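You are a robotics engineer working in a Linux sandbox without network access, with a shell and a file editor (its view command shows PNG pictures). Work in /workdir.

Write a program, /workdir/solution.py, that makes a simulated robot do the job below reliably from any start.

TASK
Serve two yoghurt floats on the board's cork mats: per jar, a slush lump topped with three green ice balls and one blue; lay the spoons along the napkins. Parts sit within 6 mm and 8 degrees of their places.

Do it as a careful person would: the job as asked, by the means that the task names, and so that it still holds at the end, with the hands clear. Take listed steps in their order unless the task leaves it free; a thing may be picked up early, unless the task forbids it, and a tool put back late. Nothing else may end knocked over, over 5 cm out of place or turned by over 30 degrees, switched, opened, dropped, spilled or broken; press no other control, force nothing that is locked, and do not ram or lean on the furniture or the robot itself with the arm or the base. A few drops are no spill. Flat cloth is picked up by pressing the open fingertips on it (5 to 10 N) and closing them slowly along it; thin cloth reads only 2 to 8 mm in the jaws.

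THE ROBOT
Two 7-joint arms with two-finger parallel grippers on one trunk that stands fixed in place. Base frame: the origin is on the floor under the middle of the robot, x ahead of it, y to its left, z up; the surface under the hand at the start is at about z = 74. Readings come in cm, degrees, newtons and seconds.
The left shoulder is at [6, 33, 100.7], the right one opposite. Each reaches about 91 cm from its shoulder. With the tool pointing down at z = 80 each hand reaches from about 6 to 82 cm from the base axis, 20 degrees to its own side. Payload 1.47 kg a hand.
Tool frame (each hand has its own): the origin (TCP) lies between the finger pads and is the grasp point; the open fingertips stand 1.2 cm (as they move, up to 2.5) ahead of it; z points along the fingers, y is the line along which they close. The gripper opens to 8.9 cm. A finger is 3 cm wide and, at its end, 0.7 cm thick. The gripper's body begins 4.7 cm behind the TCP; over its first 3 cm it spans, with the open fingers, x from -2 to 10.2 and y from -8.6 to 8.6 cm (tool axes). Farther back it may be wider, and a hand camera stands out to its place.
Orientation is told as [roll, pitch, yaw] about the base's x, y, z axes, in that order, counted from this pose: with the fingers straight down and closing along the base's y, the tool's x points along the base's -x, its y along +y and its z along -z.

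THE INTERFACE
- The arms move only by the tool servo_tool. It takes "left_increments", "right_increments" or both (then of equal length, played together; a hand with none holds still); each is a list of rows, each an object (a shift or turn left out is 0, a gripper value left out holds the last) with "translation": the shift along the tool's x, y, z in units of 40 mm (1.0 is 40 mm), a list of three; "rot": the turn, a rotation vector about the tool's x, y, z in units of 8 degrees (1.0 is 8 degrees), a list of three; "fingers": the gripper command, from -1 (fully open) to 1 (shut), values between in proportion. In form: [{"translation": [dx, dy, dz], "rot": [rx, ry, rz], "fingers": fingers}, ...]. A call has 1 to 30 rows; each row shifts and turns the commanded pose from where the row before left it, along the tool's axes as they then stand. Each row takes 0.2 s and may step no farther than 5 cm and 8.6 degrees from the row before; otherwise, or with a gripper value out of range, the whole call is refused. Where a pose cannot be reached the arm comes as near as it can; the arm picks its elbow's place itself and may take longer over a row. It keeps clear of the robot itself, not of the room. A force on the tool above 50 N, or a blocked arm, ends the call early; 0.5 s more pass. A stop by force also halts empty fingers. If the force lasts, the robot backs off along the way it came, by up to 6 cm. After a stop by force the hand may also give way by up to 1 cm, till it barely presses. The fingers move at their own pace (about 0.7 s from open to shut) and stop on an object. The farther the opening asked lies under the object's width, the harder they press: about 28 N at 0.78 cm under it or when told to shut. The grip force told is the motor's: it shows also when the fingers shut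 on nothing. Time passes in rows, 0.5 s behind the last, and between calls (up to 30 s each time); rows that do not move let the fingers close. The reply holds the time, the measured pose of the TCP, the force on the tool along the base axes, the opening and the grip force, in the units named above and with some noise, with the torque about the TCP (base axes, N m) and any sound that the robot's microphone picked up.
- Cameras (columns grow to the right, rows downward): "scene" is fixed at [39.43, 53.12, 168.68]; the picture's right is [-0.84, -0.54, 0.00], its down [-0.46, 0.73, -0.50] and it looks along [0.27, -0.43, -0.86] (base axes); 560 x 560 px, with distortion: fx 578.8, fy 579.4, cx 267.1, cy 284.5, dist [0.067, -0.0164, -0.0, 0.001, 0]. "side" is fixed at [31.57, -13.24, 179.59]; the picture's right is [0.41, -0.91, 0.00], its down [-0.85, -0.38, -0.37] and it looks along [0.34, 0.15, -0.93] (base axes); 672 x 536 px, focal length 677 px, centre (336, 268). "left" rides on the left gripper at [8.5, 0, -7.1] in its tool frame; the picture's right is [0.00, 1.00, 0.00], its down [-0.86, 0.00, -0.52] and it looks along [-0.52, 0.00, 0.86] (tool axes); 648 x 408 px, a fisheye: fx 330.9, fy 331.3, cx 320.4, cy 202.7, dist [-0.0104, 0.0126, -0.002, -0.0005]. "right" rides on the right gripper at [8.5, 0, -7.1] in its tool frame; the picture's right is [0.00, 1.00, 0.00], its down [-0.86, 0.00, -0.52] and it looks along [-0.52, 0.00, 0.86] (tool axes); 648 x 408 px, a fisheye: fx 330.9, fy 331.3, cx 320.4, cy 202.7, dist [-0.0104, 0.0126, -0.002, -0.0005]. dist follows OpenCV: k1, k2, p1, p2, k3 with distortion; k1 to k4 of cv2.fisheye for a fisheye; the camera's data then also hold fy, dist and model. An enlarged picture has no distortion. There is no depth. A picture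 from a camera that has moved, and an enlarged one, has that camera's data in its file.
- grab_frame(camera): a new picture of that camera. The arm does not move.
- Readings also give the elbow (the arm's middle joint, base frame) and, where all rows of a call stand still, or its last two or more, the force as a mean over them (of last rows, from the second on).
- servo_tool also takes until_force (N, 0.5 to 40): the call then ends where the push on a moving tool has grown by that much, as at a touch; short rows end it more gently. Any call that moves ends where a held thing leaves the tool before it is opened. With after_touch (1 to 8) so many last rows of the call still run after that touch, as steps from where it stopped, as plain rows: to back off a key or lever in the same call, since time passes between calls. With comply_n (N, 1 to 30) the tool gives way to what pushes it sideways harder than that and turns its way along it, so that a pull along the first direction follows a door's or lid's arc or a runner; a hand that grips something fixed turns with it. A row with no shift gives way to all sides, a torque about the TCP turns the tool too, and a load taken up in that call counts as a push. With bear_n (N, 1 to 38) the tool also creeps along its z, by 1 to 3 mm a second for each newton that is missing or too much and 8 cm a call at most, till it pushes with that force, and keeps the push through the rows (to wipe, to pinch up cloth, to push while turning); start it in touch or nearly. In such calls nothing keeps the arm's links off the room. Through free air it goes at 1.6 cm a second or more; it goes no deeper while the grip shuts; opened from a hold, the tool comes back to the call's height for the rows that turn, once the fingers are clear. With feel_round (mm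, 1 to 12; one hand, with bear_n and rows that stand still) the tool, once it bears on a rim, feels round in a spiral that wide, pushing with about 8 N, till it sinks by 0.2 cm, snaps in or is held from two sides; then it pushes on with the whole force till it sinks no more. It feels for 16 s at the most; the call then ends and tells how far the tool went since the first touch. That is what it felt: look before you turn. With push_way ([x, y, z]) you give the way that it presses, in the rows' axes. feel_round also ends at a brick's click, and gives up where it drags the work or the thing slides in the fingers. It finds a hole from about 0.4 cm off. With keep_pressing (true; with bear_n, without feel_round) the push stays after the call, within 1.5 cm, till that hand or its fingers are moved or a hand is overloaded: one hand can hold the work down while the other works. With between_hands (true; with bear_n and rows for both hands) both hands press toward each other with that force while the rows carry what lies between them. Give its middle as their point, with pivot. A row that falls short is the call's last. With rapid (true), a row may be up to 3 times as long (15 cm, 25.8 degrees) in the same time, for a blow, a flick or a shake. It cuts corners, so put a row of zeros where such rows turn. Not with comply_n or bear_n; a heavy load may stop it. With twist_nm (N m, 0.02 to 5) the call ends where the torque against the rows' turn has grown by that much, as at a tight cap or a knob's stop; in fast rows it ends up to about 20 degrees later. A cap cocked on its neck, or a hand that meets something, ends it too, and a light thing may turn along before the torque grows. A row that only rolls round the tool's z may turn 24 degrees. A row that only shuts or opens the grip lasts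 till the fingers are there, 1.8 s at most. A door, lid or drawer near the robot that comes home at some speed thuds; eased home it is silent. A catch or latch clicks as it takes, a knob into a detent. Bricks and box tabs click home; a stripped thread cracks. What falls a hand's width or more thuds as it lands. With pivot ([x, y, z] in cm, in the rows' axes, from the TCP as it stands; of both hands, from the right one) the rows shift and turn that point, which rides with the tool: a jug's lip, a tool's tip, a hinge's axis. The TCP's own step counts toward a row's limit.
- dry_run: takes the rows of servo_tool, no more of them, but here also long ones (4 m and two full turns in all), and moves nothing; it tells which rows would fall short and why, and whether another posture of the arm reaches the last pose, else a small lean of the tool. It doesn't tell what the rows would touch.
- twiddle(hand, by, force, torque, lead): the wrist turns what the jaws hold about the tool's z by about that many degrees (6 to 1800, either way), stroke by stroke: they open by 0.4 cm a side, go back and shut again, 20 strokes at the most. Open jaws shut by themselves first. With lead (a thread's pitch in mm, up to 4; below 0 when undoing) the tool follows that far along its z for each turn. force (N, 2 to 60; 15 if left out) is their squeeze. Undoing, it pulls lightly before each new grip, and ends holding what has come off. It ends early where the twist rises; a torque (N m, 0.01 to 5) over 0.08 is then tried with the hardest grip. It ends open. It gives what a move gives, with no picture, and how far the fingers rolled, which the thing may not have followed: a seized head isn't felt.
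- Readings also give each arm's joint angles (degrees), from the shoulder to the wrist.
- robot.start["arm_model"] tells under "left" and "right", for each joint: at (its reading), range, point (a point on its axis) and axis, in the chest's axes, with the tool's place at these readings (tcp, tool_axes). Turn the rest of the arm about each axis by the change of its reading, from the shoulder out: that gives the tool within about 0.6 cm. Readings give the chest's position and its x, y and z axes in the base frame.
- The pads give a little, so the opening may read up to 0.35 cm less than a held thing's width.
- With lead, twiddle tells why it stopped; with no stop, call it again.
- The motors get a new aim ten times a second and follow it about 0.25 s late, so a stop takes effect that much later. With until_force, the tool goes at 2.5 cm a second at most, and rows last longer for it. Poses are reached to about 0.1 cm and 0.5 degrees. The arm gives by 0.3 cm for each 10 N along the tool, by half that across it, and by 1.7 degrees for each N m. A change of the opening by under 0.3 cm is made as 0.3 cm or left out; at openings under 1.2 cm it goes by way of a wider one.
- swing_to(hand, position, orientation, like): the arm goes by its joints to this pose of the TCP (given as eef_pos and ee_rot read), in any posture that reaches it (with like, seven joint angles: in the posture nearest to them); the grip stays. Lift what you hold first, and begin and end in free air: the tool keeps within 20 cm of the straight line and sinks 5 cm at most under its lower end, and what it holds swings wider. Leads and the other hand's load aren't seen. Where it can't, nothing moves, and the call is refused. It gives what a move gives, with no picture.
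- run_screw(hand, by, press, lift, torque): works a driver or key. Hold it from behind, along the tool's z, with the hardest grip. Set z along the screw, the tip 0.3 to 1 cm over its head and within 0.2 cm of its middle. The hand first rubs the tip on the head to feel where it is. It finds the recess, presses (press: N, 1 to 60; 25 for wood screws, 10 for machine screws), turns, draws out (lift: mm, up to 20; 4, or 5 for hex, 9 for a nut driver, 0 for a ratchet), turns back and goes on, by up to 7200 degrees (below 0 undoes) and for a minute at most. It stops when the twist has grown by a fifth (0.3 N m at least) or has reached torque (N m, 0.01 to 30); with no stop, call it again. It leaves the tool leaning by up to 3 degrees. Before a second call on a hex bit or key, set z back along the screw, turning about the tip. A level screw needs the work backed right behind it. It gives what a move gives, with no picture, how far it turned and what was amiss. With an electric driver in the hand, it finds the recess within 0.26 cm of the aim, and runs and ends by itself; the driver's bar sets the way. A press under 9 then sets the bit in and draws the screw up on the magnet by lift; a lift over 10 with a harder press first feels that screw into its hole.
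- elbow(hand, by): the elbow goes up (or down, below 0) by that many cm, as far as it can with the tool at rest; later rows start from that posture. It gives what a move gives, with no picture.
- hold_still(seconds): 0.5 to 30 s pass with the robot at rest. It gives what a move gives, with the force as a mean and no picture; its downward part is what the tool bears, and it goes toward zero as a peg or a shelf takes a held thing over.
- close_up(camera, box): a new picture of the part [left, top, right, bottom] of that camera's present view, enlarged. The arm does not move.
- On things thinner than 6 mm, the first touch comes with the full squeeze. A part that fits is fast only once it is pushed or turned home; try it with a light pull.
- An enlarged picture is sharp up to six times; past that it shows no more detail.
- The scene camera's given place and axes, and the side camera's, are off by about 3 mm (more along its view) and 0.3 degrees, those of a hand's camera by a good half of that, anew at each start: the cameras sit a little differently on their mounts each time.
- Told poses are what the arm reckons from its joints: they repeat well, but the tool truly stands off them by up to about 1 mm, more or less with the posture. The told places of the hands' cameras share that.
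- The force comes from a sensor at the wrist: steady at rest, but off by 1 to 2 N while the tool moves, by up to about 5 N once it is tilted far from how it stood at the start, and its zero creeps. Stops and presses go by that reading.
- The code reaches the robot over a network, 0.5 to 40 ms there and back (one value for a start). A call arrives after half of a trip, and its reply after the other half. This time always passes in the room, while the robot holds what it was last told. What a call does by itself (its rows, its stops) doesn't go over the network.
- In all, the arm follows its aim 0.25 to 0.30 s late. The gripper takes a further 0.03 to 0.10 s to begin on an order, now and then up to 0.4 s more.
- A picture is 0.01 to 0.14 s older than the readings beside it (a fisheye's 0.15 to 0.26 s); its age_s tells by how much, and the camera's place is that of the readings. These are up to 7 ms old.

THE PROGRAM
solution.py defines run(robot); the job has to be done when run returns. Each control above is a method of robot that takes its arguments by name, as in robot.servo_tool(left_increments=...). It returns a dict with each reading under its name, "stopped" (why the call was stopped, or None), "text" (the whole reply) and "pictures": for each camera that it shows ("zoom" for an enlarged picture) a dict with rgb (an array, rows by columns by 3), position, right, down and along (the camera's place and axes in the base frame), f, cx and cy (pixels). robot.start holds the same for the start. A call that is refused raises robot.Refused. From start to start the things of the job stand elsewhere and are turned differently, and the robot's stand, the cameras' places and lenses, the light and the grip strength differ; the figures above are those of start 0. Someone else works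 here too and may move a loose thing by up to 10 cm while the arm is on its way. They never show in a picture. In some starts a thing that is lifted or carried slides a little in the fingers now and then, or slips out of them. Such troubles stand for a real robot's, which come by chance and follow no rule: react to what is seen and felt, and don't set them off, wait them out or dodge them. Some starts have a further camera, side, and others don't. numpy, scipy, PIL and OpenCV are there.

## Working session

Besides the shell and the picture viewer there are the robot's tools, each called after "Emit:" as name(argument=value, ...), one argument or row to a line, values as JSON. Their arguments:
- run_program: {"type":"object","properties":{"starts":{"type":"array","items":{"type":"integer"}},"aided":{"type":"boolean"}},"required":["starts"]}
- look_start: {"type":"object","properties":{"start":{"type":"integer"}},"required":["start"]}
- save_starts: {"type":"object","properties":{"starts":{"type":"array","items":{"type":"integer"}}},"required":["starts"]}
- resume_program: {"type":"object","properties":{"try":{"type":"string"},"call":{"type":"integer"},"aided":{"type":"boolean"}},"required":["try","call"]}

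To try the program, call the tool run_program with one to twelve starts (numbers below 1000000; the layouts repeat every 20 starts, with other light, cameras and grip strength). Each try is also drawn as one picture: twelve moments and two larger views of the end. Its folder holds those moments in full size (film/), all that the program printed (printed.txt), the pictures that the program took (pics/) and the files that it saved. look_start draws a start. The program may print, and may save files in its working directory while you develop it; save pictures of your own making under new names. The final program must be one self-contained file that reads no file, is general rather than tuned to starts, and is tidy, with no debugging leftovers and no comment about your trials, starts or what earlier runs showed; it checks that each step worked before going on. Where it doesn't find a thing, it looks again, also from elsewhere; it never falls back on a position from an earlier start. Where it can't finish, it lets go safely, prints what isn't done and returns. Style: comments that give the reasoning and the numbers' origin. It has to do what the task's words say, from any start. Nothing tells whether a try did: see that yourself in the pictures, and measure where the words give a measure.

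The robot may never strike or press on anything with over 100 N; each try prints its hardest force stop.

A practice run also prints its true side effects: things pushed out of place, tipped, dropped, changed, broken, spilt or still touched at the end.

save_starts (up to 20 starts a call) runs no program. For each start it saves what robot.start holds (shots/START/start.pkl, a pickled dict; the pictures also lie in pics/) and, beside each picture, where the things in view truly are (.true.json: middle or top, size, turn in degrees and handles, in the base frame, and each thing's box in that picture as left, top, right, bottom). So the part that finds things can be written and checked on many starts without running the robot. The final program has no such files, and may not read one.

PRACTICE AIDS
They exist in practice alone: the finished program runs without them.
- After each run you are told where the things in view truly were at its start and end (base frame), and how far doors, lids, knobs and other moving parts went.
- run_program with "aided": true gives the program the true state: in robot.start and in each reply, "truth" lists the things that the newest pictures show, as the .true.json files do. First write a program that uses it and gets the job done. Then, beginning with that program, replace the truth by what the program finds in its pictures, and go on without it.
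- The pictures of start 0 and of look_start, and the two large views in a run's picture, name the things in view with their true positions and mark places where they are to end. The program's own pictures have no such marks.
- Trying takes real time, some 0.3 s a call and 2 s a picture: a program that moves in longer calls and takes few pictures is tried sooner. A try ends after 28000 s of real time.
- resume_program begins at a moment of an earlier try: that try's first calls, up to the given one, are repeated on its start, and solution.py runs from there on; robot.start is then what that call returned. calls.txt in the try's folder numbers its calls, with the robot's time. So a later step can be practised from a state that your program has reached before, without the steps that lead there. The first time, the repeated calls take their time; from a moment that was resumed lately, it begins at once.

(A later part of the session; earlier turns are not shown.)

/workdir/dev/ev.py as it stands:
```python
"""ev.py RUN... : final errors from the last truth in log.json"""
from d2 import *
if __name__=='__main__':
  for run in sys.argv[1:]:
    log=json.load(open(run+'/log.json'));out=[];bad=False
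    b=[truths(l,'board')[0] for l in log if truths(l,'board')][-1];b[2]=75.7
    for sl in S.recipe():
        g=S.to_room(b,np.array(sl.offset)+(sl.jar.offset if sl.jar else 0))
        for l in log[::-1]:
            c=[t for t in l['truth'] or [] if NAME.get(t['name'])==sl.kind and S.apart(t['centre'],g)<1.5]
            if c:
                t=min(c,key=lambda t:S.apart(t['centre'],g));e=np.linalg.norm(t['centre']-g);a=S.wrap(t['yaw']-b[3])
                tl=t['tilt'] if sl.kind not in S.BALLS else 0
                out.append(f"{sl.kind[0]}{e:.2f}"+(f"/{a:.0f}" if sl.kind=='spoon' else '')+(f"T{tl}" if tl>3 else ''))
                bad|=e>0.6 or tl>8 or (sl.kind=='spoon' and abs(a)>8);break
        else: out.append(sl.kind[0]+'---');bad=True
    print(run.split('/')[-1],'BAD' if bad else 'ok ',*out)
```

```bash
cd /workdir; ls; wc -l src/*; cat dev/rep.sh; cat dev/show.py; cat dev/wrap.py
```

```text
build.sh
dev
m.png
m2.png
m_scene0.png
m_scene1.png
mont.py
notes.txt
pics
rect1.py
runs
shots
solution.py
src
src_016
src_026
src_037
src_044
start0
t1.py
  144 src/a_head.py
  231 src/b_arm.py
  259 src/c_view.py
  292 src/d_find.py
  418 src/e_plan.py
  662 src/f_job.py
 2006 total
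#!/bin/bash
cd /workdir/dev; R=$(ls -d ../runs/$1_start*); python3 ev.py $R; for r in $R; do grep -E "TROUBLE|short|stuck|servo|no stroke|touch|Error" $r/notes.txt | cut -c1-${2:-170} | head -8 | sed "s|^|${r##*start} |"; done
"""show.py RUN:i,j,k ... : whole pictures (1-based note index) side by side"""
from d2 import *
ims=[]
for a in sys.argv[1:]:
    run,ks=a.split(':');log=getlog(run)
    for k in ks.split(','):
        l=log[int(k)-1];im=cv2.imread(l['file']);im=cv2.resize(im,(486,306))
        cv2.putText(im,f"{run[-4:]} {k} {l['by'][1][:9]}",(3,14),0,.5,(0,0,255),1);ims.append(im)
        print(run,k,l['by'][1:3],np.round(l['pose']),[(t['name'][:5],t['centre'],t['yaw'],t['tilt']) for t in l['truth'] if os.environ.get('K','spoon') in t['name']])
while len(ims)%3: ims.append(ims[0]*0)
cv2.imwrite('/tmp/a.png',np.vstack([np.hstack(ims[i:i+3]) for i in range(0,len(ims),3)]))


# dev wrapper
import json, time, traceback
np.set_printoptions(precision=2, suppress=True, linewidth=200)
LOG = []
NOTES = open('notes.txt', 'w')
_init = Trouble.__init__
def _noted(self, *a):
    _init(self, *a)
    if not isinstance(self, OutOfReach): print('TROUBLE', *a, file=NOTES)
Trouble.__init__ = _noted
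class DevJob(Job):
    def photo(self, arm):
        arm.settle()
        d = self.robot.grab_frame(camera=arm.hand)
        import inspect
        fr = [f.function for f in inspect.stack()[1:5]]
        LOG.append(dict(hand=arm.hand, pose=arm.aim.tolist(), gap=arm.gap, truth=d.get('truth'), by=fr, t=d.get('time_s'),
                        tuning=[np.array(a).tolist() for a in self.tuning[arm]] if arm in self.tuning else None,
                        load=self.load and [self.load.thing.kind, self.load.middle.tolist(), self.load.hold.heading],
                        board=None if self.room.board is None else self.room.board.tolist(),
                        slots=[None if s.thing is None else s.thing.place.tolist() for s in self.slots]))
        return View(d["pictures"][arm.hand], arm.aim, arm.gap)
    def note(self, *what):
        print(f"[{len(LOG)} t{self.link.reading['time_s']:.0f}]", *[round(float(w), 2) if isinstance(w, (float, np.floating)) else tuple(map(float, w)) if isinstance(w, tuple) and np.ndim(w[0]) == 0 else w for w in what], file=NOTES, flush=True)
    def survey(self):
        super().survey()
        self.note("survey", self.room.board, [sum(t.kind == k for t in self.room.things) for k in KINDS])
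    def take(self, plan):
        super().take(plan)
        self.note("took", plan.thing.place, self.load.middle, plan.arm.gap, plan.arm.read("grip_force"))
    def release(self):
        a = self.load.arm
        self.note("release", a.aim, a.gap, a.read("grip_force"), np.array(a.read("contact_force")))
        super().release()
    def clear_hands(self):
        self.note("clear", *[a.gap for a in self.arms], self.link.reading.get("text", "")[:0])
        super().clear_hands()
_servo = Link.play
def servo(self, rows, gap=None, **o):
    try: st = _servo(self, rows, gap, **o)
    except OutOfReach:
        print("   short:", *[f'{a.hand} {w[-1].round()} {a.aim.round()} {np.round(a.read("joint angles"))} {a.slack(w[-1]):.1f}' for a, w in rows.items()], [v[-70:] for k, v in self.reading.items() if "out of reach" in k], file=NOTES)
        raise
    snd = [l for l in self.reading["text"].splitlines() if "sound" in l.lower() or "heard" in l.lower()]
    if (st and "until_force" not in o) or snd: print("   servo:", st, snd, self.reading["time_s"], file=NOTES)
    return st
Link.play = servo
_swing = Arm.swing_home
def swing(self):
    print("   swing", self.hand, self.aim, self.read("joint angles"), file=NOTES); _swing(self)
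Arm.swing_home = swing
def run(robot):
    try:
        DevJob(robot).run()
    except Exception:
        traceback.print_exc(file=NOTES); print('CRASH', traceback.format_exc()[-300:])
    json.dump(LOG, open('log.json', 'w'))
```

```bash
cd /workdir; cat src/a_head.py src/b_arm.py
```

```text
"""Serve two yoghurt floats as the instruction card on the table shows them.

Order: jars onto the cork mats, a slush lump into each, four ice balls onto each lump, spoons
onto the napkins.  Everything is found with the two hand cameras.  Lengths are in cm, angles in
degrees, forces in N; a place is [x, y, z, yaw] of a thing's middle in the base frame.
"""
import contextlib
import itertools
from dataclasses import dataclass

import cv2
import numpy as np
from scipy import ndimage, optimize
from scipy.spatial.transform import Rotation

# ---------------------------------------------------------------------------------------------
# The things, with their sizes as measured in rectified pictures.

TABLE = 74.0                  # height of the table top
UP = np.array([0.0, 0.0, 1.0])
HEADINGS = np.arange(0.0, 360.0, 15.0)
BALLS = ("green", "blue")
KINDS = ("jar", "lump", *BALLS, "spoon")
RADIUS = {"jar": 4.05, "lump": 2.48, "green": 1.2, "blue": 1.2, "spoon": 7.1}
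HALF = {"jar": 4.6, "lump": 1.3, "green": 1.2, "blue": 1.2, "spoon": 0.5}    # half the height
RIM, MOUTH = 3.2, 3.08        # radius of a jar's rim: its middle and its inside
LUMP_EDGES = (0.35, 0.9)      # radii of a lump's edges, round its flat underside and its top
LUMP_IN_JAR = 0.1             # a lump's middle rests this far above its jar's middle
# A spoon's own axes: u across it, v toward its bowl.  Boxes are (u0, u1, v0, v1).
HANDLE = (-0.52, 0.52, -7.1, 1.65)
BOWL = (-1.25, 1.25, 3.5, 6.9)
MID_HANDLE = (HANDLE[2] + HANDLE[3]) / 2
GRIPS = MID_HANDLE + np.array([-2.6, -1.3, 0.0, 1.3, 2.6])    # the v at which it may be held
# The spoons' rest has their axes; its place is the top of its foot.  A handle lies in two forks.
REST = (-4.5, 4.5, -4.3, 4.3)
FORKS = [(u - 1.2, u + 1.2, v - 0.5, v + 0.5) for u in (-2.6, 2.6) for v in (-3.5, 3.05)]
REST_TOP, SADDLE, FORK_TOP = TABLE + 0.8, TABLE + 1.6, TABLE + 2.2
LOW_TOP = TABLE + 0.9         # the top of the dish and of the mould
# The board's own axes: u along it toward the napkin at its end, v across; its place is its top.
BOARD = (-16.0, 16.0, -7.0, 7.0)
BOARD_TOP = TABLE + 1.7
MATS, MAT_RADIUS, MAT_DEPTH = (-11.0, 5.0), 3.45, 0.5
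NAPKINS = [(u - 2.0, u + 2.0, -6.4, 6.4) for u in (-3.0, 13.0)]
# The card's plan view shows the balls in a square round the jar's axis, blue toward +u and -v.
# Given are each ball's direction from the axis, and where it waits till the last one is in.
TOPPING = (("green", 135.0, 135.0), ("green", 45.0, 51.0), ("green", 225.0, 219.0),
           ("blue", -45.0, -45.0))
TOPPING_RADIUS = 1.73         # four 2.4 cm balls that all but touch
AT_WALL = 2.05                # a ball this far from the jar's axis lies against the glass
# The card stands on a foot 42 wide and leans back; its place is the middle of that foot, with
# u pointing behind it.
CARD_HALF, CARD_HEIGHT, CARD_LEAN = 21.0, 26.0, 28.0


class Trouble(Exception):
    """A step went otherwise than planned: the hands are cleared and the table is looked over."""


class OutOfReach(Trouble):
    """A move fell short, with the arm stretched out or a joint at its end."""


@dataclass(eq=False)
class Thing:
    kind: str
    place: np.ndarray
    served: bool = False
    tilt: float = 0.0         # if it has fallen badly; a lump's yaw is then the way its top faces

    def beside(self, points):
        """Level distance of points from the thing."""
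        u, v, z = np.moveaxis(to_own(self.place, points), -1, 0)
        if self.kind == "spoon":
            return np.minimum(outside(HANDLE, u, v), outside(BOWL, u, v))
        if self.kind == "jar":    # it narrows from its belly to its rim
            return np.hypot(u, v) - np.interp(z, (-0.6, HALF["jar"]), (RADIUS["jar"], RIM + 0.15))
        return np.hypot(u, v) - RADIUS[self.kind]


def unit(degrees):
    """Level direction(s) as 3-vectors."""
    a = np.radians(degrees)
    return np.stack([np.cos(a), np.sin(a), 0.0 * a], -1)


def wrap(degrees):
    return (degrees + 180.0) % 360.0 - 180.0


def apart(a, b):
    """Level distance between two places."""
    return float(np.hypot(a[0] - b[0], a[1] - b[1]))


def direction(start, points):
    """Level direction from a place to the point(s)."""
    d = np.asarray(points)[..., :2] - start[:2]
    return np.degrees(np.arctan2(d[..., 1], d[..., 0]))


def axes_of(place):
    return np.array([unit(place[3]), unit(place[3] + 90.0), [0.0, 0.0, 1.0]])


def to_room(place, points):
    return place[:3] + np.asarray(points) @ axes_of(place)


def to_own(place, points):
    return (np.asarray(points) - place[:3]) @ axes_of(place).T


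def outside(box, u, v):
    """Distance of (u, v) from a box, below zero within it."""
    du, dv = np.maximum(box[0] - u, u - box[1]), np.maximum(box[2] - v, v - box[3])
    return corner(du, dv)


def over_box(place, box, points):
    """The same for points of the room and a box in the own axes of a place."""
    own = to_own(place, points)
    return outside(box, own[..., 0], own[..., 1])


def corner(a, b):
    """Signed distance from a corner, given the signed distances from its two faces."""
    return np.hypot(np.maximum(a, 0.0), np.maximum(b, 0.0)) + np.minimum(np.maximum(a, b), 0.0)


def block(xs, ys, zs, step=0.8):
    """Points along the twelve edges of a box."""
    lines = [np.linspace(a, b, 2 + int(abs(b - a) / step)) for a, b in (xs, ys, zs)]
    points = np.array(list(itertools.product(*lines)))
    on_face = (points == points.min(0)) | (points == points.max(0))
    return points[on_face.sum(1) >= 2]


def skin(kind):
    """Points on a thing's surface, in its own axes."""
    if kind == "spoon":
        return np.vstack([block(box[:2], box[2:], (-0.5, 0.5)) for box in (HANDLE, BOWL)])
    ring = RADIUS[kind] * unit(np.arange(0.0, 360.0, 15.0))
    return np.vstack([ring * size + [0.0, 0.0, height * HALF[kind]]
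                      for size, height in ((0.75, -1.0), (1.0, -0.5), (1.0, 0.4), (0.83, 1.0))])


# ---------------------------------------------------------------------------------------------
# Arms.  A pose is [x, y, z, heading, tilt, roll]: the heading is the way the hand's camera
# stands out from the tool, the tilt swings the fingers toward that heading about their closing
# line (which so stays level), and the roll tips the closing line.

HANDS = ("left", "right")
SIDE = {"left": 1.0, "right": -1.0}
OPEN = 8.9                    # widest opening of the jaws
PAD = 1.55                    # half the width of a finger pad
TRAVEL = 90.0                 # TCP height at which the hand and a held lump clear a served jar


def tool_axes(pose):
    """The tool's x, y, z axes as matrix columns, for one pose or an array of poses."""
    pose = np.asarray(pose, float)
    angles = np.stack([pose[..., 5], -pose[..., 4], pose[..., 3]], -1).reshape(-1, 3)
    turned = Rotation.from_euler("xyz", angles, degrees=True).as_matrix()
    return turned.reshape(pose.shape[:-1] + (3, 3)) * [1.0, -1.0, -1.0]


def pose_with(point, in_tool, heading, tilt, roll=0.0):
    """The pose(s) with the tool-frame point in_tool at the given point of the room."""
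    poses = np.stack(np.broadcast_arrays(0.0, 0.0, 0.0, heading, tilt, roll), -1)
    poses[..., :3] = point - np.einsum("...ij,...j->...i", tool_axes(poses), in_tool)
    return poses


def carried(poses, cloud):
    """Where a cloud of tool-frame points is at each of the poses."""
    return poses[:, None, :3] + np.einsum("nij,pj->npi", tool_axes(poses), cloud)


def shifted(pose, by):
    return pose + np.r_[by, 0.0, 0.0, 0.0]


def raised(pose, z=TRAVEL):
    return shifted(pose, [0.0, 0.0, max(z - pose[2], 0.0)])


def drawn_back(pose, by):
    return shifted(pose, -by * tool_axes(pose)[:, 2])


def tip(gap):
    """How far the fingertips stand ahead of the TCP: they swing on 5.5 cm links, from 1.2 cm
    when fully open to 2.5 cm when nearly shut."""
    return np.sqrt(5.5 ** 2 - (gap / 2 - 0.9) ** 2) - 3.0


def gripper(gap):
    """The gripper's convex parts as clouds of tool-frame points, from the fingertips back."""
    g, t = gap / 2, tip(gap)
    knee = np.array([0.0, np.interp(gap, (1.0, 7.7), (5.6, 8.3)),
                     -np.interp(gap, (1.0, 5.0, 7.7), (4.0, 5.0, 6.2))])
    link = block((-0.7, 0.7), (g + 1.0, g + 3.0), (t - 5.5, t - 6.5))
    finger = [block((-PAD, PAD), (g, g + 0.7), (t, t - 3.8)),
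              block((-0.75, 0.75), (g + 0.7, g + 1.35), (t - 0.85, t - 4.2)),
              block((-1.4, 1.4), (g, g + 1.7), (t - 3.6, t - 5.4)),
              np.vstack([link, knee + block((-0.7, 0.7), (-0.8, 0.0), (0.0, -1.0))])]
    body = [block((-2.3, 2.3), (-5.2, 5.2), (-4.7, -9.0), 1.6),
            block((-5.6, 3.7), (-4.3, 4.3), (-8.3, -15.5), 2.5),
            block((7.5, 11.1), (-1.6, 1.6), (-6.6, -9.9), 1.2)]       # the camera
    return finger + [part * [1.0, -1.0, 1.0] for part in finger] + body


class Arm:
    """One arm: what it can reach, and moves between poses."""

    def __init__(self, link, hand):
        self.link, self.hand = link, hand
        model = link.robot.start["arm_model"][hand]
        joints = np.array(model["point"]) + link.reading["chest position"]
        self.shoulder = joints[0]
        upper, fore = (np.linalg.norm(joints[a] - joints[b]) for a, b in ((3, 0), (4, 3)))
        self.span = upper + fore
        # The wrist's middle lies behind the TCP and off the tool's axis, to any side.
        along = np.array(model["tool_axes"][2])
        wrist = np.array(model["tcp"]) - model["point"][4]
        self.wrist_back = wrist @ along
        self.wrist_side = np.linalg.norm(wrist - self.wrist_back * along)
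        self.home = np.array([32.0, SIDE[hand] * 48.0, 100.0, 0.0, 0.0, 0.0])
        self.aim = None
        self.sync()

    def bearing(self, point):
        """Direction from the shoulder to the point(s): the heading with the last joint midway."""
        return direction(self.shoulder, point)

    def read(self, name):
        return self.link.reading[f"{self.hand}_{name}"]

    @property
    def gap(self):
        return self.read("finger_gap")

    def measured(self):
        """The pose as read, its heading counted through as the last joint stands."""
        roll, pitch, yaw = self.read("ee_rot")
        place = np.array(self.read("eef_pos"))
        if self.aim is None:
            near = self.bearing(place) + SIDE[self.hand] * self.read("joint angles")[6]
        else:
            near = self.aim[3]
        return np.r_[place, near + wrap(yaw + 180.0 - near), pitch, -roll]

    def sync(self):
        """Go on from the measured pose, so that small offsets never add up."""
        self.aim = self.measured()

    def slack(self, poses):
        """Reach to spare (cm) at each pose; below zero it is out of the arm's range."""
        poses = np.asarray(poses)
        along = tool_axes(poses)[..., 2]
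        flange = poses[..., :3] - self.wrist_back * along
        d = flange - self.shoulder
        axial = (d * along).sum(-1)
        radial = np.linalg.norm(d - axial[..., None] * along, axis=-1)
        stretch = np.hypot(axial, radial - self.wrist_side)
        # The last joint ends at 175 degrees; 25 are kept for the elbow's own swing.
        twist = 150.0 - np.abs(poses[..., 3] - self.bearing(flange))
        # Near the shoulder the elbow folds up and the first joint would have to whip round.
        folded = np.minimum(stretch - 22.0, np.hypot(d[..., 0], d[..., 1]) - 17.0)
        return np.minimum(np.minimum(self.span - 0.8 - stretch, folded), twist / 5.0)

    def rows(self, poses, gap=None):
        """Servo rows that lead through the poses, each in the axes of the one before."""
        rows, last = [], self.aim
        for pose in poses:
            axes = tool_axes(last)
            turn = Rotation.from_matrix(axes.T @ tool_axes(pose)).as_rotvec(degrees=True)
            rows.append({"translation": (axes.T @ (pose[:3] - last[:3]) / 4.0).tolist(),
                         "rot": (turn / 8.0).tolist()})
            last = pose
        if gap is not None:
            rows[0]["fingers"] = float(np.clip(1.0 - 2.0 * gap / OPEN, -1.0, 1.0))
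        return rows

    def steps(self, way, step):
        """The waypoints cut into rows of at most step cm and 8 degrees, eased at each end."""
        poses, last = [], self.aim
        for goal in way:
            d = goal - last
            length = max(np.linalg.norm(d[:3]) / step, np.abs(d[3:]).sum() / 8.0)
            if length > 1e-3:
                count = np.arange(1.0, np.ceil(length) + 3)
                speed = np.minimum(np.minimum(count, count[::-1]) / 3.0, 1.0)
                poses += [last + d * s for s in np.cumsum(speed) / speed.sum()]
            last = goal
        return poses or [last]

    def play(self, poses, gap=None, **options):
        """Run the poses as rows; returns why that was stopped, or None."""
        return self.link.play({self: poses}, gap, **options)

    def move(self, *way, step=4.0, gap=None):
        return self.play(self.steps(way, step), gap)

    def rise(self, z):
        """Go straight up to that height, as nearly as the joints allow."""
        for _ in range(12):
            with contextlib.suppress(OutOfReach):
                self.move(raised(self.aim, z), step=2.0)
                return

    def askew(self):
        """Whether the elbow has wandered so far round that the first joint may meet its end, or
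        the wrist has flipped, which costs 15 cm of reach."""
        angles = self.read("joint angles")
        return not -20.0 < angles[2] < 80.0 or abs(angles[4]) > 90.0 or angles[5] < 0.0

    def swing_home(self):
        """Go home by the joints, which brings the elbow back up over the line to the hand."""
        if self.aim[2] < TRAVEL + 4.0:            # on its way, the tool may sink by 5 cm
            raise Trouble(f"the {self.hand} hand is too low to swing home")
        self.link.reading = self.link.robot.swing_to(
            hand=self.hand, position=self.home[:3].tolist(), orientation=[0.0, 0.0, 180.0],
            like=[-45.0, -37.0, 14.0, 143.0, 8.0, 73.0, -38.0])
        self.aim = None
        self.sync()

    def feel(self, goal, force, step):
        """Move in a line until the push grows by force; returns True if something was met."""
        count = max(1, int(np.ceil(np.linalg.norm(goal[:3] - self.aim[:3]) / step)))
        poses = np.linspace(self.aim, goal, count + 1)[1:]
        return self.play(list(poses), until_force=force) is not None

    def grip(self, gap):
        """Set the opening; the still rows behind it cover the gripper's late start."""
        self.play([self.aim] * 3, gap)

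    def settle(self):
        """Let the arm come to rest: it follows 0.3 s late and pictures are up to 0.3 s old."""
        self.link.reading = self.link.robot.hold_still(seconds=0.5)
        self.sync()

    def trim(self, pose):
        """Come to rest at the pose more exactly than one move does, which misses by 0.1 cm."""
        self.settle()
        for _ in range(3):
            if apart(self.aim, pose) > 0.04:
                self.play([pose])
                self.settle()


class Link:
    """The robot's controls, with the newest readings."""

    def __init__(self, robot):
        self.robot, self.reading = robot, robot.start

    def play(self, ways, gap=None, **options):
        """Lead each arm through its poses, all at once; returns why that was stopped, or None."""
        count = max(len(way) for way in ways.values())
        for first in range(0, count, 30):
            parts = {arm: (way + way[-1:] * count)[first:min(first + 30, count)]
                     for arm, way in ways.items()}
            rows = {f"{arm.hand}_increments": arm.rows(part, gap) for arm, part in parts.items()}
            self.reading = self.robot.servo_tool(**rows, **options)
            stopped, short = self.reading["stopped"], "out of reach" in self.reading["text"]
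            for arm, part in parts.items():
                arm.aim = part[-1]
                if stopped or short:
                    arm.sync()
            if stopped:
                return stopped
            if short:
                raise OutOfReach("an arm fell short of its aim")
        return None
```

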